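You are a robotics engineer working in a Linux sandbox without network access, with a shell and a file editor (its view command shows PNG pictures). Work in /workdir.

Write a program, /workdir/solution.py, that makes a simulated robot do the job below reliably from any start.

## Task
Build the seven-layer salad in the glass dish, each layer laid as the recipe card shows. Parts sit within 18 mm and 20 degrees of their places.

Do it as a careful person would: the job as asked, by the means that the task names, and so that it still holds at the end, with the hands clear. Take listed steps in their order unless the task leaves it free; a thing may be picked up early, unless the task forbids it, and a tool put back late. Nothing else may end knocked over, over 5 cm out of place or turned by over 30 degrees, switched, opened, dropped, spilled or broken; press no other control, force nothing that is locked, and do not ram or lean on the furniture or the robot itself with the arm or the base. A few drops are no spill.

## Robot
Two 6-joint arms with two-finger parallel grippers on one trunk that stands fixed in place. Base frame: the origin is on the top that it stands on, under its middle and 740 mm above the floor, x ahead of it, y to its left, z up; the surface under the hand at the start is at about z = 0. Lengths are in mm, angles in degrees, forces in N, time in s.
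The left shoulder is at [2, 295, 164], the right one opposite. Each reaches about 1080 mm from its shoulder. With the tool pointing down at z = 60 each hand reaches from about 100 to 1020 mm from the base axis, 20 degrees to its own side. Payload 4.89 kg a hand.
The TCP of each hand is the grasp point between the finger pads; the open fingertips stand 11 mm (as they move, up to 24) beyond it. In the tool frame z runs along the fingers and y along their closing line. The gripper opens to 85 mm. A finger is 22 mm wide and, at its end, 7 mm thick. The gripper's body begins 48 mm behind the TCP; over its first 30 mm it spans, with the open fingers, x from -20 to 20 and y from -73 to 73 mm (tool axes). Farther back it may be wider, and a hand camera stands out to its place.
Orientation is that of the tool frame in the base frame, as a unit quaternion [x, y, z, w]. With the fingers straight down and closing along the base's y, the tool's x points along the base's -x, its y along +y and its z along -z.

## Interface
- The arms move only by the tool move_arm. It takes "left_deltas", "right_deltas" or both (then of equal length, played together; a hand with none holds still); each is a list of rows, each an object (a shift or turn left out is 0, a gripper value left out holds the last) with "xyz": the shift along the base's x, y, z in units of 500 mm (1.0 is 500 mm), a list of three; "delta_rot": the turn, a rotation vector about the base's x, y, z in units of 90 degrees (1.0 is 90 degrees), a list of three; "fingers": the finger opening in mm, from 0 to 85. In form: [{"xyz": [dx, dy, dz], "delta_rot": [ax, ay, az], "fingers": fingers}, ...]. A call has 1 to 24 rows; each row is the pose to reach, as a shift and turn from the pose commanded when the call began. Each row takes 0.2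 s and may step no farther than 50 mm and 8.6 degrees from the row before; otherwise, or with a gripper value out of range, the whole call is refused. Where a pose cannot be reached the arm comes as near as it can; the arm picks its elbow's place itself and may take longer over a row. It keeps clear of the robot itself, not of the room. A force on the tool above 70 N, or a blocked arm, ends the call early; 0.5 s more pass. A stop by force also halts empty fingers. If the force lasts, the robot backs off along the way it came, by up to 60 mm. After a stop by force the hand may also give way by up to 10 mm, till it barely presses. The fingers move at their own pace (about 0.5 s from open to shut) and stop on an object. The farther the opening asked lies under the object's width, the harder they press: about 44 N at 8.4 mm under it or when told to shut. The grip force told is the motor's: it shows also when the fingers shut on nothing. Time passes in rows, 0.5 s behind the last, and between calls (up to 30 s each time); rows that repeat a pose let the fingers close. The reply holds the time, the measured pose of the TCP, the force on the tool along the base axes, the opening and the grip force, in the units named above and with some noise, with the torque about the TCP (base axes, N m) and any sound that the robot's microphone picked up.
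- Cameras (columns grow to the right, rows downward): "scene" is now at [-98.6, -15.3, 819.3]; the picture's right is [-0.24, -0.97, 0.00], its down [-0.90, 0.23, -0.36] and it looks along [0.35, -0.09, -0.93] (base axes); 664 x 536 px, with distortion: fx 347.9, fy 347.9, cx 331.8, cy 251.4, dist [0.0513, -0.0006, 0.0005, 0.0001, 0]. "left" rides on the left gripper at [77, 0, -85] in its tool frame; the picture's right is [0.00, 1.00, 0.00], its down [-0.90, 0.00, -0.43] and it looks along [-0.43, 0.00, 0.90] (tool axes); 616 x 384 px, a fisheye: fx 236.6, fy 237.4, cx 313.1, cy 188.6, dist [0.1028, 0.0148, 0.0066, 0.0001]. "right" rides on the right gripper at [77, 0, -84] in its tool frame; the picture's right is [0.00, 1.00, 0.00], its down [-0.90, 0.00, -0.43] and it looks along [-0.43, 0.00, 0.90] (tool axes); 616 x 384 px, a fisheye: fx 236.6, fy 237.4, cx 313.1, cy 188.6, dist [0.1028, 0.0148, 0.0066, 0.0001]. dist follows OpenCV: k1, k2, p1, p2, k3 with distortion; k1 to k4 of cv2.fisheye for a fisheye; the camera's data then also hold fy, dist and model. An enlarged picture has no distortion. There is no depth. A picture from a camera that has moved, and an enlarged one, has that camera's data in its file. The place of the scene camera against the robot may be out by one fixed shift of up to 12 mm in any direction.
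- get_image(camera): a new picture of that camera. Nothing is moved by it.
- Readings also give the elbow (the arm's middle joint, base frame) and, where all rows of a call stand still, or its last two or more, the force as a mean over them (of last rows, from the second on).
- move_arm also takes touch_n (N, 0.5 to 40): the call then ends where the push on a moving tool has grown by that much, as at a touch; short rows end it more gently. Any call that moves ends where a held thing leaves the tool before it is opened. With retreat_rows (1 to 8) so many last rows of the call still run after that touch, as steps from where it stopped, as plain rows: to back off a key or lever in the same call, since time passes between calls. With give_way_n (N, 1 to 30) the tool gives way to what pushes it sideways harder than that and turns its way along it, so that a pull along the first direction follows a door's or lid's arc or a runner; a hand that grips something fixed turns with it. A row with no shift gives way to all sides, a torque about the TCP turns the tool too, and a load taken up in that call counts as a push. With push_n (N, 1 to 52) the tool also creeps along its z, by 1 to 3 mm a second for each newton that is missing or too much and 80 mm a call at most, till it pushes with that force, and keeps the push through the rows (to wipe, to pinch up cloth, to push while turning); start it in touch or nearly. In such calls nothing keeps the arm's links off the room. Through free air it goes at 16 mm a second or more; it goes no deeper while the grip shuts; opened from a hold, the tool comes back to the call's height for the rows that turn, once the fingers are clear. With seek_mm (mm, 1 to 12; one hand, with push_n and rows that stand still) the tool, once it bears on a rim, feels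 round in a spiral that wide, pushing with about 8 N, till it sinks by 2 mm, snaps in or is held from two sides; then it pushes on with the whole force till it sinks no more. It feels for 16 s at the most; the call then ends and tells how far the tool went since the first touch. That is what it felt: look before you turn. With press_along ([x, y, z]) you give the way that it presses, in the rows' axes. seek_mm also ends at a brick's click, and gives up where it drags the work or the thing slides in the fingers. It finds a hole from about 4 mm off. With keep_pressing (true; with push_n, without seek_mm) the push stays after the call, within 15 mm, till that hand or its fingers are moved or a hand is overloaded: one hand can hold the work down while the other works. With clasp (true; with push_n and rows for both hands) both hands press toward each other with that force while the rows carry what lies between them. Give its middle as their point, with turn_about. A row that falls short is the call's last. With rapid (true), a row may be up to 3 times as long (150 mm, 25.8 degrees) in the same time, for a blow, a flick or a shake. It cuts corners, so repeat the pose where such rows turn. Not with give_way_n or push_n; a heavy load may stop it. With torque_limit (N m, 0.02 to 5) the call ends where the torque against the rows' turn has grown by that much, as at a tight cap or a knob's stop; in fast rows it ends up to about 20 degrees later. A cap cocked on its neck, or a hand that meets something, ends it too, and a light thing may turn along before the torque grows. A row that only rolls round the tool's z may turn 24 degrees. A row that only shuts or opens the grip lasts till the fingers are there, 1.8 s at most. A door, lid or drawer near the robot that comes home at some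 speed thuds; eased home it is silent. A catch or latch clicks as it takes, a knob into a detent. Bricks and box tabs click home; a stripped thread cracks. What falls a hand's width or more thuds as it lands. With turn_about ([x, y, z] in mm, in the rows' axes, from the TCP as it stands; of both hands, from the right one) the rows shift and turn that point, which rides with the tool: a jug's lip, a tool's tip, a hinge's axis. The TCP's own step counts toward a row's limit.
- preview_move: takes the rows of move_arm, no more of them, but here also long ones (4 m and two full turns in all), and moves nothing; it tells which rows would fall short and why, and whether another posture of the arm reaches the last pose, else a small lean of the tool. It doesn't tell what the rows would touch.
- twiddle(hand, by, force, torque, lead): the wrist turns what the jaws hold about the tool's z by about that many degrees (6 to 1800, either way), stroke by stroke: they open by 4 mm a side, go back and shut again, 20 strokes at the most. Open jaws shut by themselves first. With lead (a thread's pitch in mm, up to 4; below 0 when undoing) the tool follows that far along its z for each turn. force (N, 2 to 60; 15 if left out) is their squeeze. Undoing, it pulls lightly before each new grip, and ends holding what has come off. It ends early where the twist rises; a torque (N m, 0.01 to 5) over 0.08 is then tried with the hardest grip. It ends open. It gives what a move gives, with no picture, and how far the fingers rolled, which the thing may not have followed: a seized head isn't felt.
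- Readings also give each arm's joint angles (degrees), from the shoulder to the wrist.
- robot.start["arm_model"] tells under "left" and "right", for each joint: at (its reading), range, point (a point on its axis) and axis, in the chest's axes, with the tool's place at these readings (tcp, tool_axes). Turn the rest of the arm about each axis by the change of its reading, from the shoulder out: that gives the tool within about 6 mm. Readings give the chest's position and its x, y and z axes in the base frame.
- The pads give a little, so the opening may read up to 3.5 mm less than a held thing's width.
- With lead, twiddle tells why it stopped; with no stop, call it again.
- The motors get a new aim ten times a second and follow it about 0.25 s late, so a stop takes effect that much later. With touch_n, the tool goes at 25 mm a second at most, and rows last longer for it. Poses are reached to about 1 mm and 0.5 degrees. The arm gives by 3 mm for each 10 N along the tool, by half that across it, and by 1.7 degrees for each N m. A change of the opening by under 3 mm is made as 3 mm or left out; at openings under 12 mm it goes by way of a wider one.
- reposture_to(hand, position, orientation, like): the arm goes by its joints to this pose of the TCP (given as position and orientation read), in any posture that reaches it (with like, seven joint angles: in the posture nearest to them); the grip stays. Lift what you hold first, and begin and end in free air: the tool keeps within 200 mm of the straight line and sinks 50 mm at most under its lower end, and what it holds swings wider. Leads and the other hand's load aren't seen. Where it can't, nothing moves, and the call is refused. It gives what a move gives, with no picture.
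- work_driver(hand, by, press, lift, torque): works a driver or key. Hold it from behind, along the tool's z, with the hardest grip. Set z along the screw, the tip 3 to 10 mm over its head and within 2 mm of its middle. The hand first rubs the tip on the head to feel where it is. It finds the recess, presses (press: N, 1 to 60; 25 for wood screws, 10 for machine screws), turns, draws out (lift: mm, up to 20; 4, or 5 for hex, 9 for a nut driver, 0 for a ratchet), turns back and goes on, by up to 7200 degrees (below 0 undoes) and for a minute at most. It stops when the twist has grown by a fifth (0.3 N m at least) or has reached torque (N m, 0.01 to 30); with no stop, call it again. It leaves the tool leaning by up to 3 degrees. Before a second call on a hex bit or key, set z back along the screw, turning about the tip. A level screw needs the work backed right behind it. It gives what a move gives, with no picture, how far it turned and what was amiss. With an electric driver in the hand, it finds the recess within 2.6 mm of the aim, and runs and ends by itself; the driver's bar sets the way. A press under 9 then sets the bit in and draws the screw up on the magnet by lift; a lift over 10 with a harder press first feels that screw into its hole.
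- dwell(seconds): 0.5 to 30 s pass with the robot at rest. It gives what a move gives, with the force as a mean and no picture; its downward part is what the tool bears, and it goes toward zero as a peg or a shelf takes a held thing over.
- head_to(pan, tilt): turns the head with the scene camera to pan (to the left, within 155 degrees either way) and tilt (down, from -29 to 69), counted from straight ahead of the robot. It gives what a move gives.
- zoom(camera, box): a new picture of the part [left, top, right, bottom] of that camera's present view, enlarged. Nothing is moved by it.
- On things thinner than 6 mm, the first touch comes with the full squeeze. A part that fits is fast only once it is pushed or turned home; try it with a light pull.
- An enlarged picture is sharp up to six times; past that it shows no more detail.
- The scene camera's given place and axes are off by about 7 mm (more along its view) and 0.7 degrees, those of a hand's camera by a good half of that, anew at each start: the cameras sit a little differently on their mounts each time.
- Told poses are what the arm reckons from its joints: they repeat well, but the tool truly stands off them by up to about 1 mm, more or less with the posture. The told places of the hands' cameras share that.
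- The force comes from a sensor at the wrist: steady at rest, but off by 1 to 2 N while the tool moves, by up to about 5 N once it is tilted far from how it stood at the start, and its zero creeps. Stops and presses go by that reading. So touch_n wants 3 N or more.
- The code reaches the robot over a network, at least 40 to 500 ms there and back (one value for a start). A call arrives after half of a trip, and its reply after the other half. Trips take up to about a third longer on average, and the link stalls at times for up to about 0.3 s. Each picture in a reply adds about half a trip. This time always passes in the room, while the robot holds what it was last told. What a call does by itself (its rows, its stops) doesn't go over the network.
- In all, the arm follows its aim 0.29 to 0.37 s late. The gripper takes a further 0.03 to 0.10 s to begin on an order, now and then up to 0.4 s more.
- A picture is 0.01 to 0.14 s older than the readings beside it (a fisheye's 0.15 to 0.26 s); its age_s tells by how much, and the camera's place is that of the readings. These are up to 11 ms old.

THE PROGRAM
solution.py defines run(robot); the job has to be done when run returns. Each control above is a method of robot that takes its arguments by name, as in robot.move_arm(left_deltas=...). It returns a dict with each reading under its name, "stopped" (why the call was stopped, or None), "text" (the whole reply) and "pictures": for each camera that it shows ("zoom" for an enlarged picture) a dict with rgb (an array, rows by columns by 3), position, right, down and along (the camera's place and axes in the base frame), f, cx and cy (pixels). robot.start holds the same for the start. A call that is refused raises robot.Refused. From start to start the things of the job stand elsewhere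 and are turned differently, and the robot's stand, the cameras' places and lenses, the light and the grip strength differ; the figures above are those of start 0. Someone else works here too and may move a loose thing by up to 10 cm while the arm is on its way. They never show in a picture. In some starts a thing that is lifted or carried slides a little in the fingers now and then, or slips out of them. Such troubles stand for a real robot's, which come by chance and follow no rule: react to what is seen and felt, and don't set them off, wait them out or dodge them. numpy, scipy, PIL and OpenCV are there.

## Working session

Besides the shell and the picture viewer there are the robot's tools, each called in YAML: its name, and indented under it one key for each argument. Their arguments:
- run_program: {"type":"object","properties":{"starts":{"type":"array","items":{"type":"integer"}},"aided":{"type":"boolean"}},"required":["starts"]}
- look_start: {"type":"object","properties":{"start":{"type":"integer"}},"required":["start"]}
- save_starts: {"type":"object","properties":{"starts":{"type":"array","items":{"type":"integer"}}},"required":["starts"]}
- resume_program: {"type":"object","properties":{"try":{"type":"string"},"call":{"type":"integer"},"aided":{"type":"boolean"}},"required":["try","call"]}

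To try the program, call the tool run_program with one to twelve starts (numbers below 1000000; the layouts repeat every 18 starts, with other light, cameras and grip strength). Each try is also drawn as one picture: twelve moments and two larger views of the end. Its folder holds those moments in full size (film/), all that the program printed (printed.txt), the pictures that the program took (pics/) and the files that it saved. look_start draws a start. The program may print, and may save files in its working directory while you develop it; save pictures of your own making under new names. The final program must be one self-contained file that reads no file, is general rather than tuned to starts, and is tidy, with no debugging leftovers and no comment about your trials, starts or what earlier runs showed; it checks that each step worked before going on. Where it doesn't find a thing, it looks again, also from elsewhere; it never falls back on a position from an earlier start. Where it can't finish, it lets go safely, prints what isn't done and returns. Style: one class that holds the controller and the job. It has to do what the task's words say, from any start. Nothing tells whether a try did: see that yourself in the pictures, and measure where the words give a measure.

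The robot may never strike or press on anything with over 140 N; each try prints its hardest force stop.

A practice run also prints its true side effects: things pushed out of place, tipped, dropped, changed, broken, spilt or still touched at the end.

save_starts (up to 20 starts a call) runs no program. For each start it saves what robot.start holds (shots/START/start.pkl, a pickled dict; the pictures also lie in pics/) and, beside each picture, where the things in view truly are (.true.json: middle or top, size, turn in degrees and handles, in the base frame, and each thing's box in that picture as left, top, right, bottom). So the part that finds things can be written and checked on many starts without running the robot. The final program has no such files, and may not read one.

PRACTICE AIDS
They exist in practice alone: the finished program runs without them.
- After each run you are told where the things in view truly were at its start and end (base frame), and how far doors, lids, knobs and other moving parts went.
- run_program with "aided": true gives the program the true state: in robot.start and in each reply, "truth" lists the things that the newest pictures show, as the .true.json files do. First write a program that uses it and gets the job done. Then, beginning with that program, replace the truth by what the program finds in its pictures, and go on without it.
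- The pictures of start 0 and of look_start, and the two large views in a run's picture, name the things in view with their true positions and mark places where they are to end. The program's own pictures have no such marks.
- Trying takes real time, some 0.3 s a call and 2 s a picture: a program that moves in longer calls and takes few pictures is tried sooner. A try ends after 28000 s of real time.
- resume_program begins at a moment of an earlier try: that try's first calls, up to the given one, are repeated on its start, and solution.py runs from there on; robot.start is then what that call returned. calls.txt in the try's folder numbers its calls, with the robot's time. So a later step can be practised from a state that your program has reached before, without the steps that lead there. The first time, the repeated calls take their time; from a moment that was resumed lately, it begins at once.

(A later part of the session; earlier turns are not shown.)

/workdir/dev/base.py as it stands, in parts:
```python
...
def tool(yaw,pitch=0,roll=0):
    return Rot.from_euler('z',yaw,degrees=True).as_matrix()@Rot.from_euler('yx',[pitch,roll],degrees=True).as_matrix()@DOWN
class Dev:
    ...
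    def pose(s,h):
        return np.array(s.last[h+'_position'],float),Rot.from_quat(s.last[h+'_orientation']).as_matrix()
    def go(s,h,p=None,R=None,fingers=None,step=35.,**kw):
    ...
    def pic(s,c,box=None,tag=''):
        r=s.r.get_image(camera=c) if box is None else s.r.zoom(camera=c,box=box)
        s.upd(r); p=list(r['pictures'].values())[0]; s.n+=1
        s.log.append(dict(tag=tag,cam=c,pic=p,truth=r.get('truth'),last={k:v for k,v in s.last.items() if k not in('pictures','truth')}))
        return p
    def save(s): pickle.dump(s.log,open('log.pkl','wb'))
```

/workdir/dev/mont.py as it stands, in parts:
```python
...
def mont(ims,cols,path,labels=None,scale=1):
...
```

run_program:
  starts: [17]

```text
start 17: the program ran to its end; ended at 28 s after 169 calls; force stops 0; side effects: none; picture: runs/005_start17/film.png
truly, at the start (base frame, mm): glass dish middle [281.0, 115.0, 40.0], turned -90.0 degrees; iceberg slab middle [411.0, 480.0, 22.0], turned 64.0 degrees; cauliflower slice middle [354.0, 280.0, 18.0], turned -106.0 degrees; cauliflower slice middle [237.0, 289.0, 18.0], turned 164.0 degrees; onion slice middle [395.0, -91.0, 17.0], turned -95.0 degrees; onion slice middle [311.0, -97.0, 17.0], turned 63.0 degrees; celery stick middle [323.0, 418.0, 18.0], turned -88.0 degrees; celery stick middle [253.0, 409.0, 18.0], turned -91.0 degrees; pea pod middle [251.0, -157.0, 18.0], turned -101.0 degrees; pea pod middle [248.0, -297.0, 18.0], turned -37.0 degrees; pea pod middle [320.0, -15.0, 6.0], turned -94.0 degrees; cheddar slice middle [437.0, -236.0, 15.0], turned -13.0 degrees; bacon rasher middle [324.0, -223.0, 16.0], turned -94.0 degrees; bacon rasher middle [182.0, 474.0, 4.0], turned 94.0 degrees; recipe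 card middle [595.0, 89.0, 133.0], turned -90.0 degrees; prep board middle [317.0, 369.0, 6.0], turned -87.0 degrees
truly, at the end (base frame, mm): glass dish middle [281.0, 115.0, 40.0], turned -90.0 degrees; iceberg slab middle [411.0, 480.0, 22.0], turned 64.0 degrees; cauliflower slice middle [354.0, 280.0, 18.0], turned -106.0 degrees; cauliflower slice middle [237.0, 289.0, 18.0], turned 164.0 degrees; onion slice middle [395.0, -91.0, 17.0], turned -95.0 degrees; onion slice middle [311.0, -97.0, 17.0], turned 63.0 degrees; celery stick middle [323.0, 418.0, 18.0], turned -88.0 degrees; celery stick middle [253.0, 409.0, 18.0], turned -91.0 degrees; pea pod middle [251.0, -157.0, 18.0], turned -101.0 degrees; pea pod middle [248.0, -297.0, 18.0], turned -37.0 degrees; pea pod middle [320.0, -15.0, 6.0], turned -94.0 degrees; cheddar slice middle [437.0, -236.0, 15.0], turned -13.0 degrees; bacon rasher middle [324.0, -223.0, 16.0], turned -94.0 degrees; bacon rasher middle [182.0, 474.0, 4.0], turned 94.0 degrees; prep board middle [317.0, 369.0, 6.0], turned -87.0 degrees; recipe card middle [595.0, 89.0, 133.0], turned -90.0 degrees
 162 287    5 |    .                             .    .    .    .  +50 
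 162 287 -175 |    j    j    j    j    .                             . 
  76 209  110 |  -50  -40  -30  -20  -10    .    .                     
  76 209  -70 |                        .    .  +10  +20  +30  +40  +50 
  49 250  -52 |                             .    .    .    .  +40  +50 
  49 250  128 |    j    j    j    j    j    j                          
 177 287   45 |    .    .    .    .    .    .    .    .    .    .    . 
 177 287 -135 |    .    .    .    .    .    .    .    .    .    .    . 
 131 202 -150 |  -50  -40    .    .    .    .    .    .  +30    .    . 
 131 202   30 |    .    .  -30    .    .    .    .    .    .  +40  +50 
   5 193 -103 |                        .    .  +10    .    .    .    . 
   5 193   77 |    .    .    .    .    .    .    .                     
 146 239 -106 |                        .    .    .  +20  +30  +40  +50 
 146 239   74 |  -50  -40  -30  -20    .    .    .                     
 170 304 -153 |    j    j    .    .    .                   .    .    . 
 170 304   27 |    .    .    .                   .    .    .    .    . 
 124 245  -18 |                             .    .    .  +30  +40  +50 
 124 245  162 |    j    j    j    j    j    j                          
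 120 204  150 |    j    j    j    j    j    j    j    j                
 120 204  -30 |                   .    .    .  +10  +20  +30  +40  +50 
 182 474   94 |    .    .                             .    .    .    . 
 182 474  -86 |    .    .    .    .                             .    .
```

```bash
cd /workdir; cat dev/base.py > solution.py; cat >> solution.py <<'E'
B=[(162,287,5),(76,209,110),(49,250,-52),(177,287,45),(131,202,-150),(5,193,-103),(146,239,-106),(170,304,-153),(124,245,-18),(120,204,150),(182,474,94),(-32,135,118),(89,158,105)]
def rows(d,h,start,way):
    p0,R0=d.pose(h); out=[]; a=np.array(start,float)
    for w in way:
        w=np.array(w,float)
        n=max(1,int(np.ceil(abs(w[3]-a[3])/45)))
        for k in range(1,n+1):
            q=a+(w-a)*k/n
            out.append({'xyz':list((q[:3]-p0)/500),'delta_rot':list(Rot.from_matrix(tool(*q[3:])@R0.T).as_rotvec(degrees=True)/90)})
        a=w
    return out
def run(robot):
    d=Dev(robot)
    pan,tilt=robot.start['head pan, tilt']
    for p in (150,90,-90,-150):
        robot.head_to(pan=p,tilt=25); d.pic('scene')
    robot.head_to(pan=pan,tilt=tilt)
    d.go('left',[400,250,330]); d.go('right',[420,-400,300])
    d.go('left',[220,160,300],tool(-40)); d.go('left',[0,150,300],tool(-80)); d.go('left',[-250,220,300],tool(-120))
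    print(d.last['left_joint angles'],d.last['left_elbow']); d.pic('scene')
    d.go('right',[330,0,200],tool(45))
    for x,y,a in B:
        for yaw in (a,a+180):
            s=''
            for pitch in (-30,-15,0,15,30):
                z=tool(yaw,pitch)[:,2]; p=np.array([x,y,22.]); w=p-250*z
                r=np.hypot(w[0]-60,w[1]+420)
                head=np.degrees(np.arctan2(w[1]+420,w[0]-60)-np.arcsin(133/r))
                yw=(yaw-head+180)%360-180+head
                way=[[330,0,200,yw,pitch,0],[*(p+[0,0,130]),yw,pitch,0],[*p,yw,pitch,0]]
                t=robot.preview_move(right_deltas=rows(d,'right',[330,0,200,45,0,0],way))['text']
                s+=f'{pitch:+4d} ' if 'every row' in t else ('   j ' if 'joint' in t.split(';')[0] else '   o ' if 'other arm' in t else '   b ' if 'body' in t else '   . ')
            print(f'{x:4d}{y:4d}{(yaw+180)%360-180:5d} |',s)
    d.save()
E
```

```text
(no output)
```

run_program:
  starts: [17]
  aided: true

```text
start 17: the program ran to its end; ended at 45 s after 146 calls; force stops 0; side effects: none; picture: runs/006_start17/film.png
truly, at the start (base frame, mm): glass dish middle [281.0, 115.0, 40.0], turned -90.0 degrees; iceberg slab middle [411.0, 480.0, 22.0], turned 64.0 degrees; cauliflower slice middle [354.0, 280.0, 18.0], turned -106.0 degrees; cauliflower slice middle [237.0, 289.0, 18.0], turned 164.0 degrees; onion slice middle [395.0, -91.0, 17.0], turned -95.0 degrees; onion slice middle [311.0, -97.0, 17.0], turned 63.0 degrees; celery stick middle [323.0, 418.0, 18.0], turned -88.0 degrees; celery stick middle [253.0, 409.0, 18.0], turned -91.0 degrees; pea pod middle [251.0, -157.0, 18.0], turned -101.0 degrees; pea pod middle [248.0, -297.0, 18.0], turned -37.0 degrees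; pea pod middle [320.0, -15.0, 6.0], turned -94.0 degrees; cheddar slice middle [437.0, -236.0, 15.0], turned -13.0 degrees; bacon rasher middle [324.0, -223.0, 16.0], turned -94.0 degrees; bacon rasher middle [182.0, 474.0, 4.0], turned 94.0 degrees; recipe card middle [595.0, 89.0, 133.0], turned -90.0 degrees; prep board middle [317.0, 369.0, 6.0], turned -87.0 degrees
truly, at the end (base frame, mm): glass dish middle [281.0, 115.0, 40.0], turned -90.0 degrees; iceberg slab middle [411.0, 480.0, 22.0], turned 64.0 degrees; cauliflower slice middle [354.0, 280.0, 18.0], turned -106.0 degrees; cauliflower slice middle [237.0, 289.0, 18.0], turned 164.0 degrees; onion slice middle [395.0, -91.0, 17.0], turned -95.0 degrees; onion slice middle [311.0, -97.0, 17.0], turned 63.0 degrees; celery stick middle [323.0, 418.0, 18.0], turned -88.0 degrees; celery stick middle [253.0, 409.0, 18.0], turned -91.0 degrees; pea pod middle [251.0, -157.0, 18.0], turned -101.0 degrees; pea pod middle [248.0, -297.0, 18.0], turned -37.0 degrees; pea pod middle [320.0, -15.0, 6.0], turned -94.0 degrees; cheddar slice middle [437.0, -236.0, 15.0], turned -13.0 degrees; bacon rasher middle [324.0, -223.0, 16.0], turned -94.0 degrees; bacon rasher middle [182.0, 474.0, 4.0], turned 94.0 degrees; prep board middle [322.0, -177.0, 6.0], turned -95.0 degrees; recipe card middle [595.0, 89.0, 133.0], turned -90.0 degrees
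[126.0, -20.3, 0.0, 113.4, 93.0, 90.2, 6.0] [141.1, 543.8, 563.1]
 162 287    5 |    b    b   +0  +15  +30 
 162 287 -175 |  -30  -15   +0    b    b 
  76 209  110 |  -30  -15   +0  +15  +30 
  76 209  -70 |    o  -15   +0  +15  +30 
  49 250  -52 |    o  -15   +0  +15  +30 
  49 250  128 |  -30  -15   +0  +15  +30 
 177 287   45 |  -30    b   +0    b  +30 
 177 287 -135 |    j    j    j    j    j 
 131 202 -150 |  -30  -15   +0  +15    b 
 131 202   30 |    b  -15   +0  +15  +30 
   5 193 -103 |    j    j    j    j    j 
   5 193   77 |    b    b   +0  +15  +30 
 146 239 -106 |    j    j   +0  +15  +30 
 146 239   74 |  -30  -15   +0  +15  +30 
 170 304 -153 |  -30    b    b    b    b 
 170 304   27 |    b    b    b    b  +30 
 124 245  -18 |  -30  -15   +0  +15  +30 
 124 245  162 |  -30  -15   +0  +15  +30 
 120 204  150 |  -30  -15   +0  +15  +30 
 120 204  -30 |  -30  -15   +0  +15  +30 
 182 474   94 |    o    o    o    j    j 
 182 474  -86 |    j    j    o    o    o 
 -32 135  118 |    b    b    b  +15  +30 
 -32 135  -62 |  -30  -15    b    b    b 
  89 158  105 |  -30  -15   +0  +15  +30 
  89 158  -75 |  -30  -15   +0  +15  +30
```

```bash
cd /workdir; head -3 runs/006_start17/printed.txt | cut -c1-200; python3 -c "
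import pickle,sys; sys.path.insert(0,'dev'); from mont import *
L=pickle.load(open('runs/006_start17/log.pkl','rb'))
mont([l['pic']['rgb'] for l in L],3,'tmp/a.png',scale=0.7)"
```

```text
[126.0, -20.3, 0.0, 113.4, 93.0, 90.2, 6.0] [141.1, 543.8, 563.1]
 162 287    5 |    b    b   +0  +15  +30 
 162 287 -175 |  -30  -15   +0    b    b 
```

View /workdir/tmp/a.png

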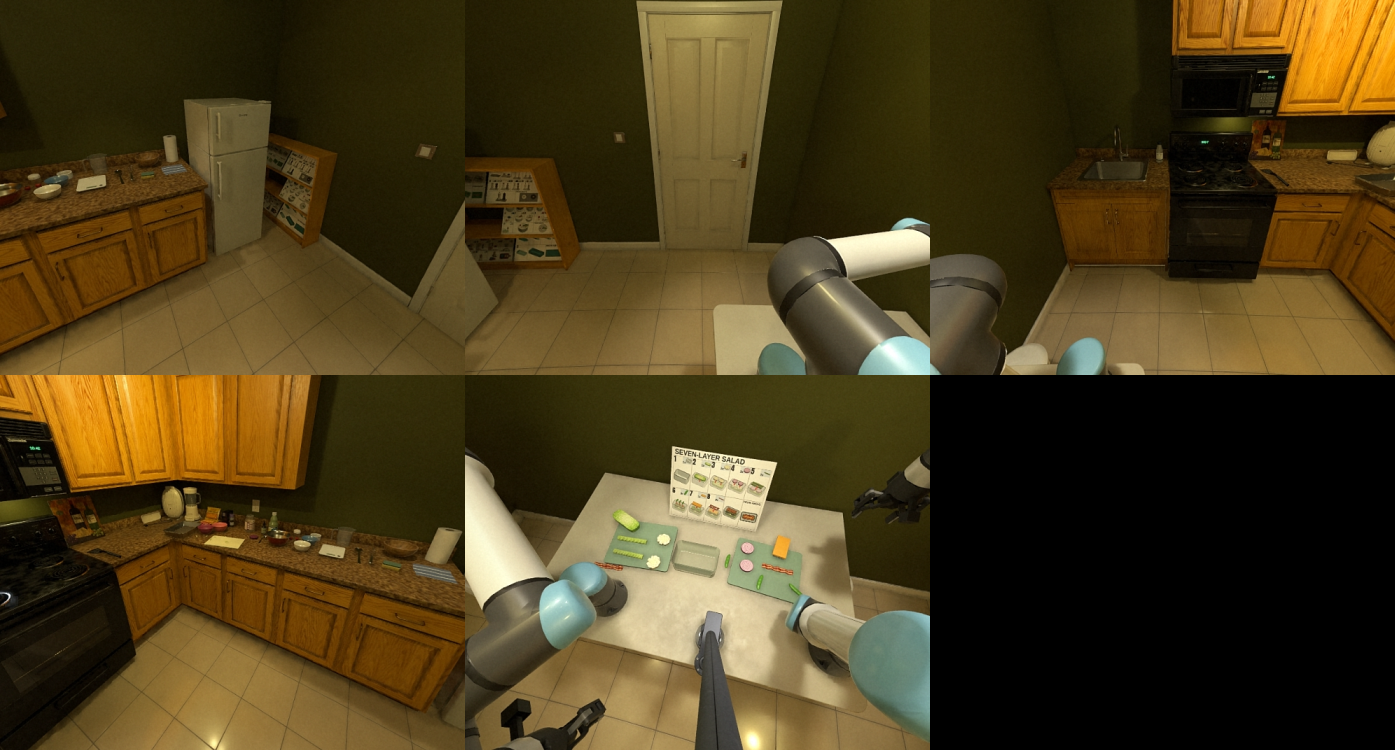

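```bash
cd /workdir; df -h . | tail -1; cat runs/003_start3/pics/012_zoom.json; echo; cat runs/003_start3/pics/006_zoom.json; echo; cat runs/003_start3/pics/043_zoom.json; echo
cat > solution.py <<'E'
import numpy as np, cv2, pickle, json
from scipy.spatial.transform import Rotation as Rot
DOWN=np.diag([-1.,1.,-1.])
def tool(yaw,pitch=0,roll=0):
    return Rot.from_euler('ZYX',[yaw,pitch,roll],degrees=True).as_matrix()@DOWN
SIDE={'left':1,'right':-1}
def wrap(a,period=360): return (a+period/2)%period-period/2
def tip(w): return 11+np.sqrt(57.5**2-(37-(85-w)/2)**2)-44
class Dev:
    def __init__(s,robot):
        s.r=robot; s.last=dict(robot.start); s.log=[]; s.yaw={'left':0,'right':0}
    def upd(s,r):
        s.last.update({k:v for k,v in r.items() if k!='pictures'}); return r
    def pose(s,h):
        R=Rot.from_quat(s.last[h+'_orientation']).as_matrix()
        e=Rot.from_matrix(R@DOWN).as_euler('ZYX',degrees=True)
        e[0]=s.yaw[h]=s.yaw[h]+wrap(e[0]-s.yaw[h])
        return np.r_[s.last[h+'_position'],e]
    def go(s,h,*way,fingers=None,step=45.,hold=1,**kw):
        a=s.pose(h); path=[]
        for w in way:
            w=np.array(list(w)+list(a[len(w):]),float)
            n=max(1,int(np.ceil(max(np.linalg.norm((w-a)[:3])/step,np.linalg.norm((w-a)[3:])/8))))
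            path+=[a+(w-a)*k/n for k in range(1,n+1)]; a=w
        path+=[a]*hold
        for i in range(0,len(path),20):
            q0=s.pose(h); R0=tool(*q0[3:])
            rows=[{'xyz':list((q[:3]-q0[:3])/500),'delta_rot':list(Rot.from_matrix(tool(*q[3:])@R0.T).as_rotvec(degrees=True)/90)} for q in path[i:i+20]]
            if fingers is not None:
                for x in rows: x['fingers']=float(fingers)
            r=s.upd(s.r.move_arm(**{h+'_deltas':rows},**kw)); s.yaw[h]=path[i:i+20][-1][3]
            if r['stopped']: print('STOP',r['stopped'][:90]); return r
            if np.linalg.norm(s.pose(h)[:3]-path[i:i+20][-1][:3])>4: print('SHORT',h,a,s.pose(h),[l for l in r['text'].split('\n') if 'reach' in l]); return r
        return r
    def look(s,c,pt,rad,tag):
        if c=='scene':
            p=robot_scene=s.r.start['pictures']['scene']; C=p['position']; A=np.array([p['right'],p['down'],p['along']])
            v=A@(np.array(pt)-C); uv=v[:2]/v[2]*p['f']+[p['cx'],p['cy']]; hw=rad/v[2]*p['f']; W,H=664,536
        else:
            q=s.pose(c); R=tool(*q[3:]); C=q[:3]+R@[77,0,-85]; A=np.array([[0,1,0],[-.9,0,-.43],[-.43,0,.9]])@R.T
            p=s.r.start['pictures'][c]
            v=A@(np.array(pt)-C); th=np.arctan2(np.hypot(*v[:2]),v[2]); uv=v[:2]/max(np.hypot(*v[:2]),1e-6)*th*(1+.1*th*th)*p['f']+[p['cx'],p['cy']]; hw=np.arctan(rad/np.linalg.norm(v))*p['f']; H,W=p['rgb'].shape[:2]
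        box=[max(0,uv[0]-hw),max(0,uv[1]-hw),min(W,uv[0]+hw),min(H,uv[1]+hw)]
        r=s.upd(s.r.zoom(camera=c,box=[int(b) for b in box])); p=r['pictures']['zoom']
        s.log.append(dict(tag=tag,cam=c,box=box,pic={k:(cv2.imencode('.png',v)[1] if k=='rgb' else v) for k,v in p.items()},truth=r.get('truth'),last={k:v for k,v in s.last.items() if k not in('pictures','truth','text','arm_model')}))
        return r['truth']
def near(T,name,p):
    c=[t for t in T if t['name']==name]
    return min(c,key=lambda t:np.linalg.norm(np.array(t['centre'][:2])-p[:2])) if c else None
REC=[('iceberg slab',0,0,0,4),('cauliflower slice',-36,0,0,24),('cauliflower slice',36,0,0,24),('onion slice',-36,0,0,36),('onion slice',36,0,0,36),
('celery stick',0,17,0,45),('celery stick',0,-17,0,45),('pea pod',-42,0,90,57),('pea pod',0,0,90,57),('pea pod',42,0,90,57),('cheddar slice',0,0,0,68),('bacon rasher',0,17,0,76),('bacon rasher',0,-17,0,76)]
def home(h): return [330,300*SIDE[h],230,-20*SIDE[h],0,0]
def run(robot):
    d=Dev(robot)
    try: job(d)
    finally: pickle.dump(d.log,open('log.pkl','wb'))
def job(d):
    for h,g in SIDE.items():
        q=d.pose(h); d.go(h,[q[0],q[1],max(q[2],330)],[380,280*g,330,-15*g])
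    for h,g in SIDE.items(): d.go(h,[220,170*g,300,-45*g],[0,160*g,300,-85*g],[-250,220*g,300,-125*g])
    T=[]
    for pt in ([300,300,0],[300,0,0],[300,-300,0],[100,250,0]): T+=d.look('scene',pt,230,'survey')
    T+=d.look('scene',[300,0,0],600,'survey_all')
    T=list({(t['name'],tuple(t['centre'])):t for t in T}.values())
    dish=[t for t in T if t['name']=='glass dish'][0]; D=np.array(dish['centre'],float)
    for h,g in SIDE.items():
        d.go(h,[0,160*g,300,-85*g],[220,170*g,300,-45*g])
        for yaw,pitch,roll in ((45,0,0),(-15,15,0),(-75,0,15),(-135,-15,0)):
            R=tool(yaw*g,pitch,roll); C=D+[0,0,40]-230*R@[-.3,0,.95]
            d.go(h,[*(C-R@[77,0,-85]),yaw*g,pitch,roll]); d.look(h,D+[0,0,30],140,'calib')
        d.go(h,home(h))
    for name,px,py,pa,pz in REC:
        c=[t for t in T if t['name']==name]; t=max(c,key=lambda t:t['centre'][0]); T.remove(t)
        P=np.array(t['centre'],float); h='left' if P[1]>D[1] else 'right'; g=SIDE[h]
        if np.hypot(P[0]-60,P[1]-420*g)<255: print('skip',t); continue
        for dy in (-55,55):
            d.go(h,[P[0]+50,P[1]+dy,150,0,0,0],fingers=85); t=near(d.look(h,P,130,'look '+name),name,P) or t
        if np.linalg.norm(t['centre']-P)>3: print('MOVED',name,P,t['centre'])
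        P=np.array(t['centre'],float); L,W,H=t['size']; a=t['yaw']
        if name=='pea pod': L,W,a=W,L,a+90
        off=0
        if name in('onion slice','cauliflower slice'): off=wrap(dish['yaw']-a,180); W=58
        yaw=wrap(a+off+20*g,180)-20*g; op=min(85,W+22)
        d.go(h,[P[0],P[1],P[2]+65,yaw],fingers=op); t=near(d.look(h,P,100,'pre '+name),name,P) or t
        if np.linalg.norm(t['centre']-P)>3: print('MOVED2',name,P,t['centre']); P=np.array(t['centre'],float); d.go(h,[P[0],P[1],P[2]+65,yaw])
        depth=min(H-1.5,8) if H<12 else 8
        z=P[2]+H/2-depth+tip(W)
        d.go(h,[P[0],P[1],z],step=20); r=d.go(h,fingers=W-9,hold=3)
        w=r[h+'_width']; print(name,'tilt',t['tilt'],'width',w,'force',r[h+'_finger_force'],r[h+'_contact_force'])
        d.go(h,[P[0],P[1],z+20],[P[0],P[1],150],step=30); q=d.pose(h)
        t=near(d.look(h,q[:3]-[0,0,15],90,'held '+name),name,q[:3])
        ca,sa=np.cos(np.radians(dish['yaw'])),np.sin(np.radians(dish['yaw']))
        G=D[:2]+[ca*px-sa*py,sa*px+ca*py]; gy=wrap(dish['yaw']+pa+40*g,180)-40*g
        d.go(h,[*G,150,gy]); TT=d.look(h,D+[0,0,40],140,'over '+name); q=d.pose(h)
        t=near(TT,name,q[:3]); nd=near(TT,'glass dish',D)
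        if np.linalg.norm(nd['centre']-D)>2: print('DISH MOVED',D,nd)
        rel=np.array(t['centre'])-q[:3]; print('  in hand',rel.round(1),t['tilt'],wrap(t['yaw']-q[3],180).round())
        zp=pz+H/2-rel[2]; zz=max(zp-3,59 if W>40 else 0)
        d.go(h,[*(G-rel[:2]),zz+12]); r=d.go(h,[*(G-rel[:2]),zz],step=3,touch_n=3); print('  laid at',d.pose(h)[2].round(1),'plan',zp.round(1),r[h+'_contact_force'])
        d.go(h,fingers=w+7,hold=2); d.go(h,[*(G-rel[:2]),110],step=20)
        R=tool(gy); 
        d.go(h,[*(D[:2]-(R@[55,0,0])[:2]),170]); TT=d.look(h,D+[0,0,20],130,'after '+name)
        t=near(TT,name,G); nd=near(TT,'glass dish',D); print('  result',(np.array(t['centre'][:2])-G).round(1),t['foot_top_z'],t['tilt'],wrap(t['yaw']-dish['yaw'],180),'dish',nd['centre'],nd['yaw'],d.last['time_s'])
        dish=nd; D=np.array(dish['centre'],float)
        d.go(h,home(h))
        if name in('celery stick','pea pod'): d.look('scene',D,130,'sceneafter '+name)
    d.look('scene',D,130,'sceneafter end')
E
```

```text
/dev/vda        252G  1.5G   80G   2% /
{"position": [263.5, 6.2, 284.5], "right": [0.0012, 1.0, -0.0048], "down": [0.9025, 0.001, 0.4307], "along": [0.4307, -0.0049, -0.9025], "f": 420.9, "cx": 315.9, "cy": 482.4, "age_s": 0.178}
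{"position": [289.0, -9.4, 254.4], "right": [0.0014, 1.0, -0.0006], "down": [0.4922, -0.0001, 0.8705], "along": [0.8705, -0.0015, -0.4922], "f": 557.6, "cx": 570.7, "cy": 615.4, "age_s": 0.201}
{"position": [286.3, -366.6, 177.1], "right": [-0.9975, 0.0664, 0.0255], "down": [0.0432, 0.2808, 0.9588], "along": [0.0566, 0.9574, -0.2829], "f": 585.8, "cx": 317.5, "cy": 392.7, "age_s": 0.179}
```

run_program:
  starts: [3]
  aided: true

```text
start 3: the program ran to its end; ended at 371 s after 222 calls; force stops 0; side effects: none; picture: runs/007_start3/film.png
truly, at the start (base frame, mm): glass dish middle [289.0, 5.0, 40.0], turned -90.0 degrees; iceberg slab middle [437.0, 331.0, 22.0], turned -32.0 degrees; cauliflower slice middle [384.0, 150.0, 18.0], turned 159.0 degrees; cauliflower slice middle [289.0, 153.0, 18.0], turned -161.0 degrees; onion slice middle [441.0, -191.0, 14.0], turned -78.0 degrees; onion slice middle [330.0, -154.0, 17.0], turned 65.0 degrees; celery stick middle [328.0, 318.0, 18.0], turned -91.0 degrees; celery stick middle [273.0, 312.0, 18.0], turned -89.0 degrees; pea pod middle [226.0, -389.0, 18.0], turned 71.0 degrees; pea pod middle [245.0, -297.0, 18.0], turned -89.0 degrees; pea pod middle [270.0, -219.0, 18.0], turned -3.0 degrees; cheddar slice middle [437.0, -322.0, 15.0], turned -112.0 degrees; bacon rasher middle [324.0, -304.0, 16.0], turned -90.0 degrees; bacon rasher middle [89.0, 158.0, 4.0], turned 105.0 degrees; recipe card middle [593.0, -11.0, 133.0], turned -92.0 degrees; prep board middle [319.0, -258.0, 6.0], turned -91.0 degrees
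truly, at the end (base frame, mm): glass dish middle [289.0, 5.0, 40.0], turned -90.0 degrees; iceberg slab middle [289.0, 6.0, 16.0], turned -91.0 degrees; cauliflower slice middle [380.0, 180.0, 18.0], turned 159.0 degrees; cauliflower slice middle [289.0, -32.0, 32.0], turned -161.0 degrees; onion slice middle [464.0, -191.0, 14.0], turned -80.0 degrees; onion slice middle [289.0, -32.0, 43.0], turned 64.0 degrees; celery stick middle [331.0, 14.0, 15.0], turned -90.0 degrees; celery stick middle [273.0, 312.0, 18.0], turned -89.0 degrees; pea pod middle [249.0, -390.0, 18.0], turned 71.0 degrees; pea pod middle [269.0, -299.0, 18.0], turned -88.0 degrees; pea pod middle [290.0, 55.0, 32.0], turned -68.0 degrees; cheddar slice middle [485.0, -331.0, 4.0], turned -90.0 degrees; bacon rasher middle [301.0, 13.0, 49.0], turned -90.0 degrees; bacon rasher middle [271.0, 6.0, 48.0], turned 88.0 degrees; prep board middle [319.0, 270.0, 6.0], turned -90.0 degrees; prep board middle [343.0, -260.0, 6.0], turned -90.0 degrees
pea pod', 'centre': [245.0, -297.0, 18.0], 'size': [16.0, 70.0, 11.0], 'yaw': -89.0, 'tilt': 0, 'foot_top_z': [12.0, 23.0]}
skip {'name': 'pea pod', 'centre': [226.0, -389.0, 18.0], 'size': [16.0, 70.0, 11.0], 'yaw': 71.0, 'tilt': 0, 'foot_top_z': [12.0, 23.0]}
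MOVED cheddar slice [ 437. -322.   15.] [465.0, -331.0, 4.0]
SHORT right [ 4.65800000e+02 -3.31200000e+02  2.39000000e+01  8.88645845e+01
 -1.55641988e-01  6.49860944e-01] [ 4.64000000e+02 -3.31300000e+02  2.75000000e+01  8.88650933e+01
 -7.54147669e-02  5.68027239e-01] []
cheddar slice tilt 0 width 54.5 force 8.6 [-7.7, 1.3, 20.9]
SHORT right [ 4.65000000e+02 -3.31000000e+02  1.50000000e+02  8.88650933e+01
 -7.54147669e-02  5.68027239e-01] [ 4.66000000e+02 -3.30400000e+02  1.43700000e+02  8.87851272e+01
 -7.83988119e-02  2.43781135e-01] []
  in hand [ 195.8 -336.1 -145.9] 0 -0.0
SHORT right [9.32000000e+01 3.41100000e+02 2.26900000e+02 9.01622526e+01
 8.06962896e-02 2.43236014e-01] [1.63500000e+02 2.19800000e+02 1.99600000e+02 9.03243352e+01
 2.42890436e-01 8.17281629e-02] ['right hand out of reach, approached as far as the arm can: row 6 (row 6: the arm would meet the other arm; short by 11.0 mm and 0.0 degrees)']
SHORT right [9.32000000e+01 3.41100000e+02 2.14900000e+02 9.03243352e+01
 2.42890436e-01 8.17281629e-02] [ 1.64000000e+02  2.19300000e+02  1.99600000e+02  9.03241613e+01
 -4.58500118e-04  1.62080008e-01] ['right hand out of reach, approached as far as the arm can: row 2 (row 2: the arm would meet the other arm; short by 6.0 mm and 0.0 degrees)']
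  laid at 199.6 plan 217.9 [0.4, 0.3, -0.2]
SHORT right [ 9.32000000e+01  3.41100000e+02  1.10000000e+02  9.03241613e+01
 -4.58500118e-04  1.62080008e-01] [ 1.64000000e+02  2.19300000e+02  1.99600000e+02  9.03241613e+01
 -4.58500118e-04  1.62080008e-01] ['right hand out of reach, approached as far as the arm can: row 1 (row 1: the arm would meet the other arm; short by 19.0 mm and 0.0 degrees)']
  result [ 196. -336.] [0.0, 8.0] 0 0.0 dish [289.0, 5.0, 40.0] -90.0 305.5
MOVED bacon rasher [ 324. -304.   16.] [348.0, -305.0, 16.0]
bacon rasher tilt 0 width 18.8 force 18.9 [1.3, 0.6, 0.7]
  in hand [ -0.4  -0.1 -21.6] 0 0.0
  laid at 98.0 plan 101.6 [0.4, 0.9, 0.1]
  result [-5.  8.] [36.0, 61.0] 8 0.0 dish [289.0, 5.0, 40.0] -90.0 336.0
bacon rasher tilt 0 width 19.5 force 19.6 [-0.2, 0.5, 0.2]
  in hand [ -0.7  -0.2 -22.5] 0 0.0
  laid at 99.3 plan 102.5 [-0.3, 0.1, 0.2]
  result [-1.  1.] [34.0, 63.0] 12 -2.0 dish [289.0, 5.0, 40.0] -90.0 366.9
```

```bash
cd /workdir; cat runs/007_start3/printed.txt | grep -v "^STOP stopped in row .*force on the tool changed" | cut -c1-200; du -sh runs/007_start3
```

```text
iceberg slab tilt 10 width 56.4 force 19.0 [0.2, -0.2, 3.8]
  in hand [  0.    0.2 -22.2] 10 0.0
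  laid at 59.4 plan 36.2 [-0.2, 0.1, -0.7]
  result [0. 1.] [6.0, 26.0] 0 -1.0 dish [289.0, 5.0, 40.0] -90.0 85.8
cauliflower slice tilt 0 width 49.2 force 0.1 [0.1, 0.1, 0.7]
  in hand [  -0.3  112.6 -131.9] 0 -71.0
  laid at 158.9 plan 161.9 [0.4, 0.2, 0.5]
  result [  0. 112.] [12.0, 24.0] 0 -71.0 dish [289.0, 5.0, 40.0] -90.0 116.4
cauliflower slice tilt 0 width 56.8 force 18.0 [-0.1, -0.5, 1.1]
  in hand [ -0.3   1.3 -18.4] 0 -71.0
  laid at 58.9 plan 48.4 [0.7, 0.2, -0.7]
  result [ 0. -1.] [26.0, 38.0] 0 -71.0 dish [289.0, 5.0, 40.0] -90.0 147.2
onion slice tilt 21 width 50.2 force 1.8 [-0.3, 1.1, 7.9]
  in hand [  45.8 -194.5 -132.8] 0 -25.0
SHORT right [ 2.43200000e+02  2.35500000e+02  1.82300000e+02  9.00001719e+01
 -2.43121633e-01 -8.10410578e-02] [ 2.46600000e+02  2.21900000e+02  1.80200000e+02  9.00000573e+01
 -8.10406525e-02 -8.10407335e-02] ['right hand out of reach, approached as far as the arm can: row 5 (row 5: the arm would meet the other arm; short by 15.0 mm and 0.0 degrees)']
SHORT right [ 2.43200000e+02  2.35500000e+02  1.70300000e+02  9.00000573e+01
 -8.10406525e-02 -8.10407335e-02] [ 2.46700000e+02  2.21500000e+02  1.80200000e+02  9.00001719e+01
 -2.43121633e-01 -8.10410578e-02] ['right hand out of reach, approached as far as the arm can: row 2 (row 2: the arm would meet the other arm; short by 6.0 mm and 0.0 degrees)']
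  laid at 180.2 plan 173.3 [1.0, 0.5, 0.8]
SHORT right [ 2.43200000e+02  2.35500000e+02  1.10000000e+02  9.00001719e+01
 -2.43121633e-01 -8.10410578e-02] [ 2.46800000e+02  2.21600000e+02  1.78800000e+02  9.00001719e+01
 -2.43121633e-01 -8.10410578e-02] ['right hand out of reach, approached as far as the arm can: row 1 (row 1: the arm would meet the other arm; short by 17.0 mm and 0.0 degrees)']
  result [  46. -194.] [12.0, 21.0] 0 -25.0 dish [289.0, 5.0, 40.0] -90.0 177.5
MOVED onion slice [ 330. -154.   17.] [335.0, -153.0, 17.0]
onion slice tilt 0 width 52.5 force 8.3 [0.5, -0.2, 1.3]
  in hand [  0.1   0.3 -16.6] 0 -26.0
  laid at 59.3 plan 57.1 [0.8, 0.8, 1.6]
  result [0. 0.] [38.0, 47.0] 0 -26.0 dish [289.0, 5.0, 40.0] -90.0 207.9
celery stick tilt 0 width 18.5 force 20.4 [-0.4, 0.1, 0.5]
  in hand [ -0.1  -0.7 -22.6] 0 0.0
  laid at 75.3 plan 73.6 [-0.2, 0.9, 1.3]
  result [3. 2.] [26.0, 71.0] 18 3.0 dish [289.0, 5.0, 40.0] -90.0 238.3
skip {'name': 'celery stick', 'centre': [273.0, 312.0, 18.0], 'size': [132.0, 21.0, 12.0], 'yaw': -89.0, 'tilt': 0, 'foot_top_z': [12.0, 24.0]}
MOVED pea pod [ 270. -219.   18.] [274.0, -217.0, 18.0]
pea pod tilt 0 width 15.2 force 14.4 [0.7, 0.5, 0.9]
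  in hand [  0.7  -0.1 -22.3] 0 -90.0
  laid at 82.1 plan 84.8 [0.6, 0.5, 1.0]
  result [-2.  4.] [20.0, 63.0] 29 5.0 dish [289.0, 5.0, 40.0] -90.0 269.9
skip {'name': 'pea pod', 'centre': [245.0, -297.0, 18.0], 'size': [16.0, 70.0, 11.0], 'yaw': -89.0, 'tilt': 0, 'foot_top_z': [12.0, 23.0]}
skip {'name': 'pea pod', 'centre': [226.0, -389.0, 18.0], 'size': [16.0, 70.0, 11.0], 'yaw': 71.0, 'tilt': 0, 'foot_top_z': [12.0, 23.0]}
MOVED cheddar slice [ 437. -322.   15.] [465.0, -331.0, 4.0]
SHORT right [ 4.65800000e+02 -3.31200000e+02  2.39000000e+01  8.88645845e+01
 -1.55641988e-01  6.49860944e-01] [ 4.64000000e+02 -3.31300000e+02  2.75000000e+01  8.88650933e+01
 -7.54147669e-02  5.68027239e-01] []
cheddar slice tilt 0 width 54.5 force 8.6 [-7.7, 1.3, 20.9]
SHORT right [ 4.65000000e+02 -3.31000000e+02  1.50000000e+02  8.88650933e+01
 -7.54147669e-02  5.68027239e-01] [ 4.66000000e+02 -3.30400000e+02  1.43700000e+02  8.87851272e+01
 -7.83988119e-02  2.43781135e-01] []
  in hand [ 195.8 -336.1 -145.9] 0 -0.0
SHORT right [9.32000000e+01 3.41100000e+02 2.26900000e+02 9.01622526e+01
 8.06962896e-02 2.43236014e-01] [1.63500000e+02 2.19800000e+02 1.99600000e+02 9.03243352e+01
 2.42890436e-01 8.17281629e-02] ['right hand out of reach, approached as far as the arm can: row 6 (row 6: the arm would meet the other arm; short by 11.0 mm and 0.0 degrees)']
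SHORT right [9.32000000e+01 3.41100000e+02 2.14900000e+02 9.03243352e+01
 2.42890436e-01 8.17281629e-02] [ 1.64000000e+02  2.19300000e+02  1.99600000e+02  9.03241613e+01
 -4.58500118e-04  1.62080008e-01] ['right hand out of reach, approached as far as the arm can: row 2 (row 2: the arm would meet the other arm; short by 6.0 mm and 0.0 degrees)']
  laid at 199.6 plan 217.9 [0.4, 0.3, -0.2]
SHORT right [ 9.32000000e+01  3.41100000e+02  1.10000000e+02  9.03241613e+01
 -4.58500118e-04  1.62080008e-01] [ 1.64000000e+02  2.19300000e+02  1.99600000e+02  9.03241613e+01
 -4.58500118e-04  1.62080008e-01] ['right hand out of reach, approached as far as the arm can: row 1 (row 1: the arm would meet the other arm; short by 19.0 mm and 0.0 degrees)']
  result [ 196. -336.] [0.0, 8.0] 0 0.0 dish [289.0, 5.0, 40.0] -90.0 305.5
MOVED bacon rasher [ 324. -304.   16.] [348.0, -305.0, 16.0]
bacon rasher tilt 0 width 18.8 force 18.9 [1.3, 0.6, 0.7]
  in hand [ -0.4  -0.1 -21.6] 0 0.0
  laid at 98.0 plan 101.6 [0.4, 0.9, 0.1]
  result [-5.  8.] [36.0, 61.0] 8 0.0 dish [289.0, 5.0, 40.0] -90.0 336.0
bacon rasher tilt 0 width 19.5 force 19.6 [-0.2, 0.5, 0.2]
  in hand [ -0.7  -0.2 -22.5] 0 0.0
  laid at 99.3 plan 102.5 [-0.3, 0.1, 0.2]
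  result [-1.  1.] [34.0, 63.0] 12 -2.0 dish [289.0, 5.0, 40.0] -90.0 366.9
70M	runs/007_start3
```

```bash
cd /workdir; cat > dev/data.py <<'E'
import pickle,cv2,numpy as np,glob
def load(run):
    L=pickle.load(open(glob.glob(f'/workdir/runs/{run}*/log.pkl')[0],'rb'))
    for l in L: l['pic']['rgb']=cv2.imdecode(l['pic']['rgb'],1)
    return L
E
python3 -c "
import sys; sys.path.insert(0,'dev'); from mont import *; from data import *
L=load('007')
print(len(L))
mont([l['pic']['rgb'] for l in L[:48]],8,'tmp/a.png',[str(i)+l['tag'] for i,l in enumerate(L)],scale=0.36)
for l in L[19:26]: print(l['tag'],l['last']['time_s'],l['last']['left_position'],[t['centre'] for t in l['truth'] if 'cauli' in t['name']])
"
```

```text
76
look cauliflower slice 91.8 [434.0, 95.1, 150.1] [[384.0, 150.0, 18.0], [289.0, 153.0, 18.0]]
look cauliflower slice 94.1 [434.6, 205.2, 149.5] [[384.0, 150.0, 18.0], [289.0, 153.0, 18.0]]
pre cauliflower slice 98.2 [383.7, 150.0, 83.1] [[384.0, 150.0, 18.0], [289.0, 153.0, 18.0]]
held cauliflower slice 104.5 [383.5, 150.2, 150.0] [[380.0, 180.0, 18.0], [289.0, 153.0, 18.0]]
over cauliflower slice 107.0 [289.3, 40.4, 149.9] [[380.0, 180.0, 18.0], [289.0, 153.0, 18.0]]
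after cauliflower slice 116.4 [288.6, -49.5, 170.3] [[380.0, 180.0, 18.0], [289.0, 153.0, 18.0]]
look cauliflower slice 122.2 [339.6, 97.8, 149.7] [[380.0, 180.0, 18.0], [289.0, 153.0, 18.0]]
```

View /workdir/tmp/a.png

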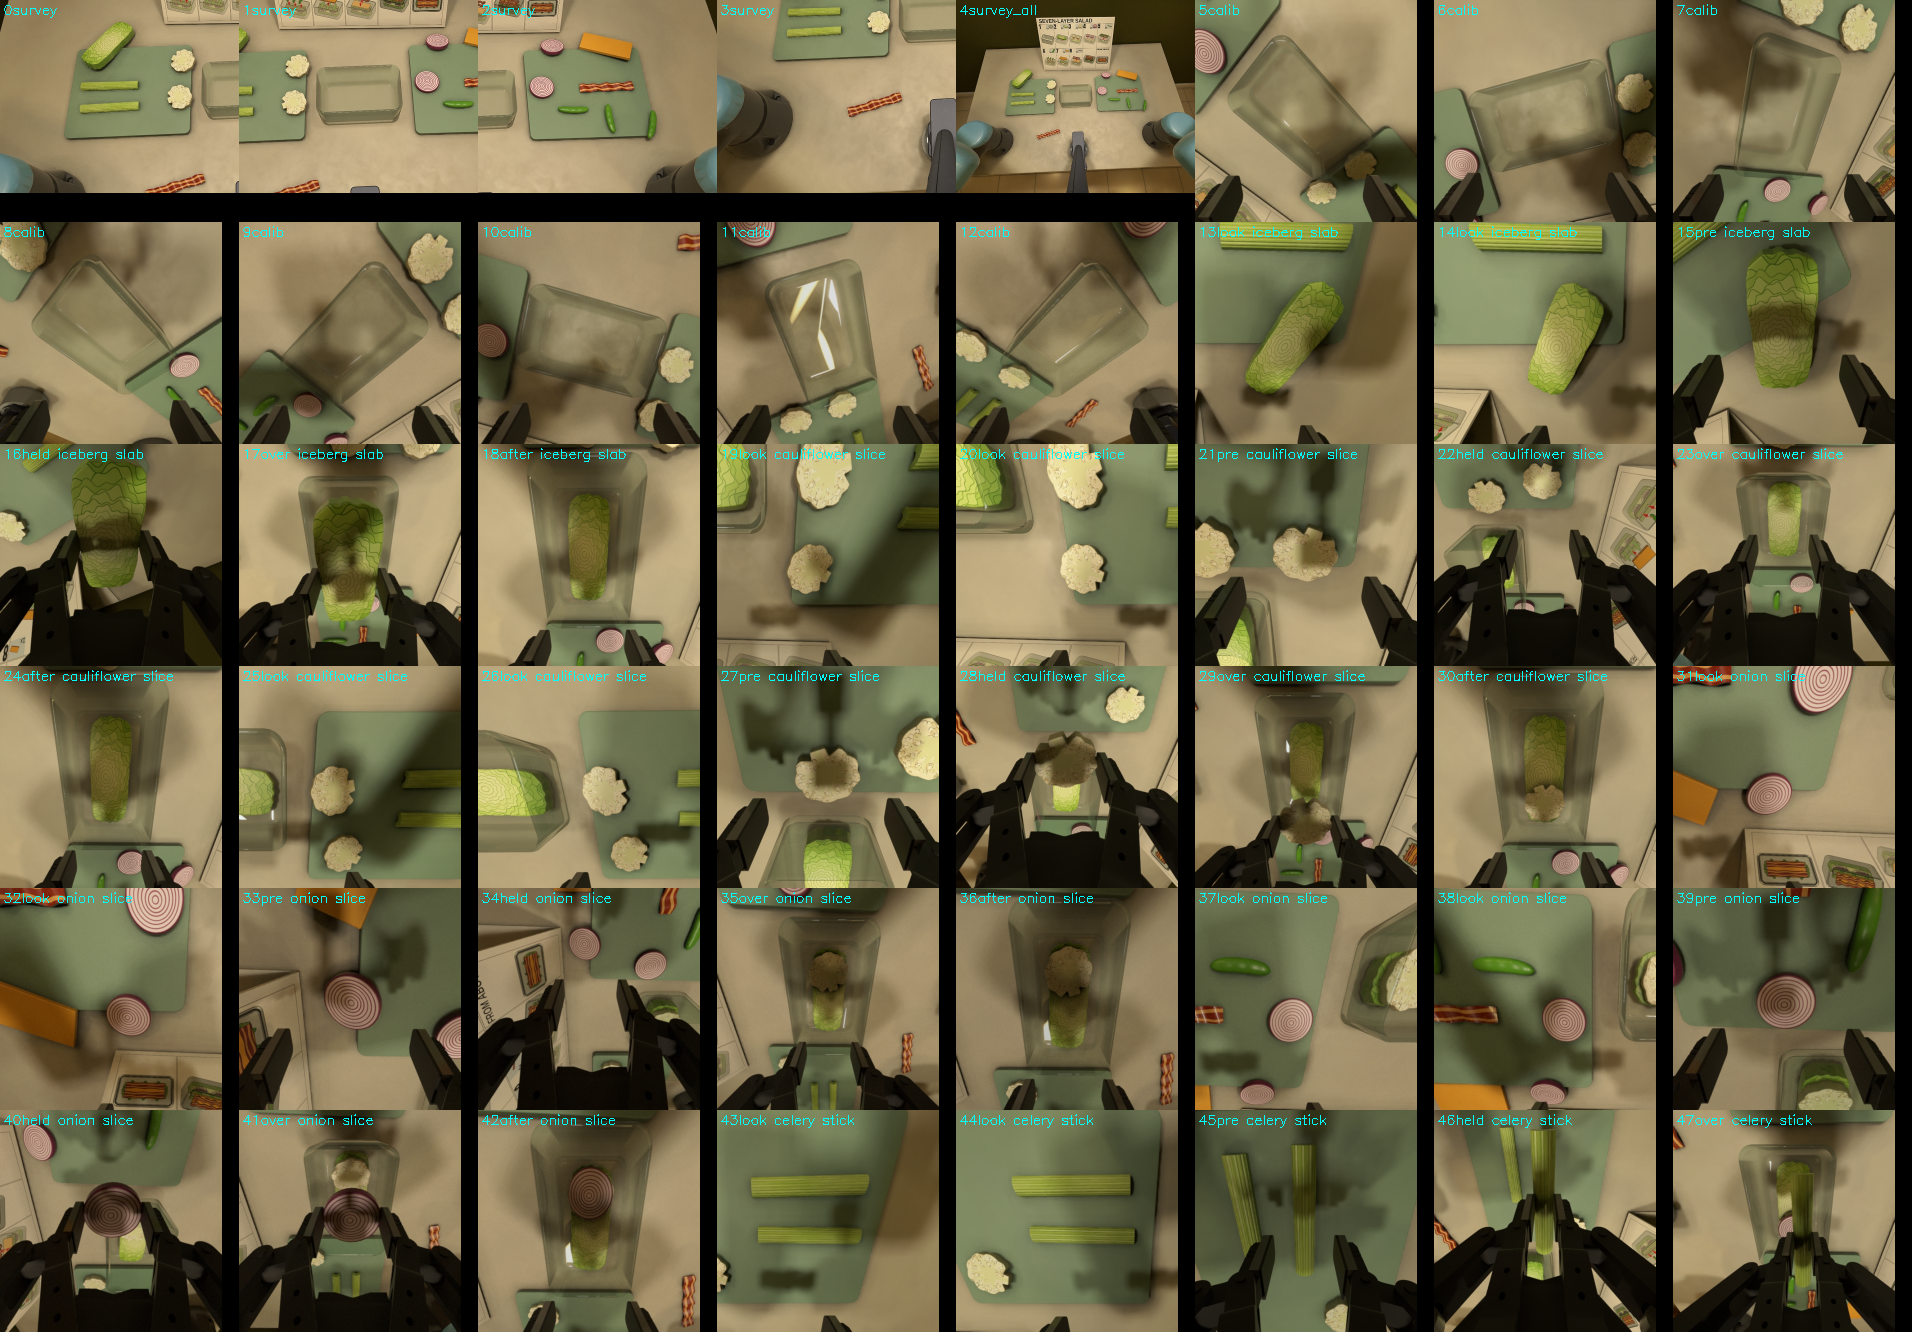

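```bash
cd /workdir; cat >> dev/data.py <<'E'
def proj(p,X):
    v=(X-p['position'])@np.array([p['right'],p['down'],p['along']]).T
    xy=v[...,:2]/v[...,2:]
    if p.get('model')=='fisheye':
        r=np.linalg.norm(xy,axis=-1,keepdims=True); t=np.arctan(r); k=p['dist']
        xy=xy/np.maximum(r,1e-9)*t*(1+k[0]*t**2+k[1]*t**4+k[2]*t**6+k[3]*t**8)
    elif p.get('model')=='radial':
        r2=(xy**2).sum(-1,keepdims=True); k=p['dist']; xy=xy*(1+k[0]*r2+k[1]*r2**2)
    return xy*[p['f'],p.get('fy',p['f'])]+[p['cx'],p['cy']]
def objortho(p,t,z,hw,hh,s):
    a=np.radians(t['yaw']); u,v=np.meshgrid(np.arange(-hw,hw,1/s),-np.arange(-hh,hh,1/s))
    X=np.dstack([t['centre'][0]+u*np.cos(a)-v*np.sin(a),t['centre'][1]+u*np.sin(a)+v*np.cos(a),np.full_like(u,z)])
    uv=proj(p,X).astype(np.float32)
    return cv2.remap(p['rgb'],uv[...,0],uv[...,1],cv2.INTER_LINEAR)
E
python3 -c "
import sys; sys.path.insert(0,'dev'); from mont import *; from data import *
L=load('007')
ims=[]
def add(i,name,k=0):
    l=L[i]; p=l['pic']; ts=[t for t in l['truth'] if t['name'].startswith(name)]
    t=min(ts,key=lambda t:np.linalg.norm(proj(p,np.array(t['centre']))-308))
    im=objortho(p,t,t['foot_top_z'][1],100 if name=='glass' else 80,65 if name=='glass' else 42,3 if name=='glass' else 3.9); ims.append(im)
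add(18,'ice');add(20,'cauli');add(26,'cauli');add(37,'onion');add(43,'celery');add(37,'pea')
for i,l in enumerate(L):
    if l['tag']=='look bacon rasher': add(i,'bacon')
add(6,'glass');add(10,'glass')
mont(ims,3,'tmp/a.png')
"
```

```text
(no output)
```

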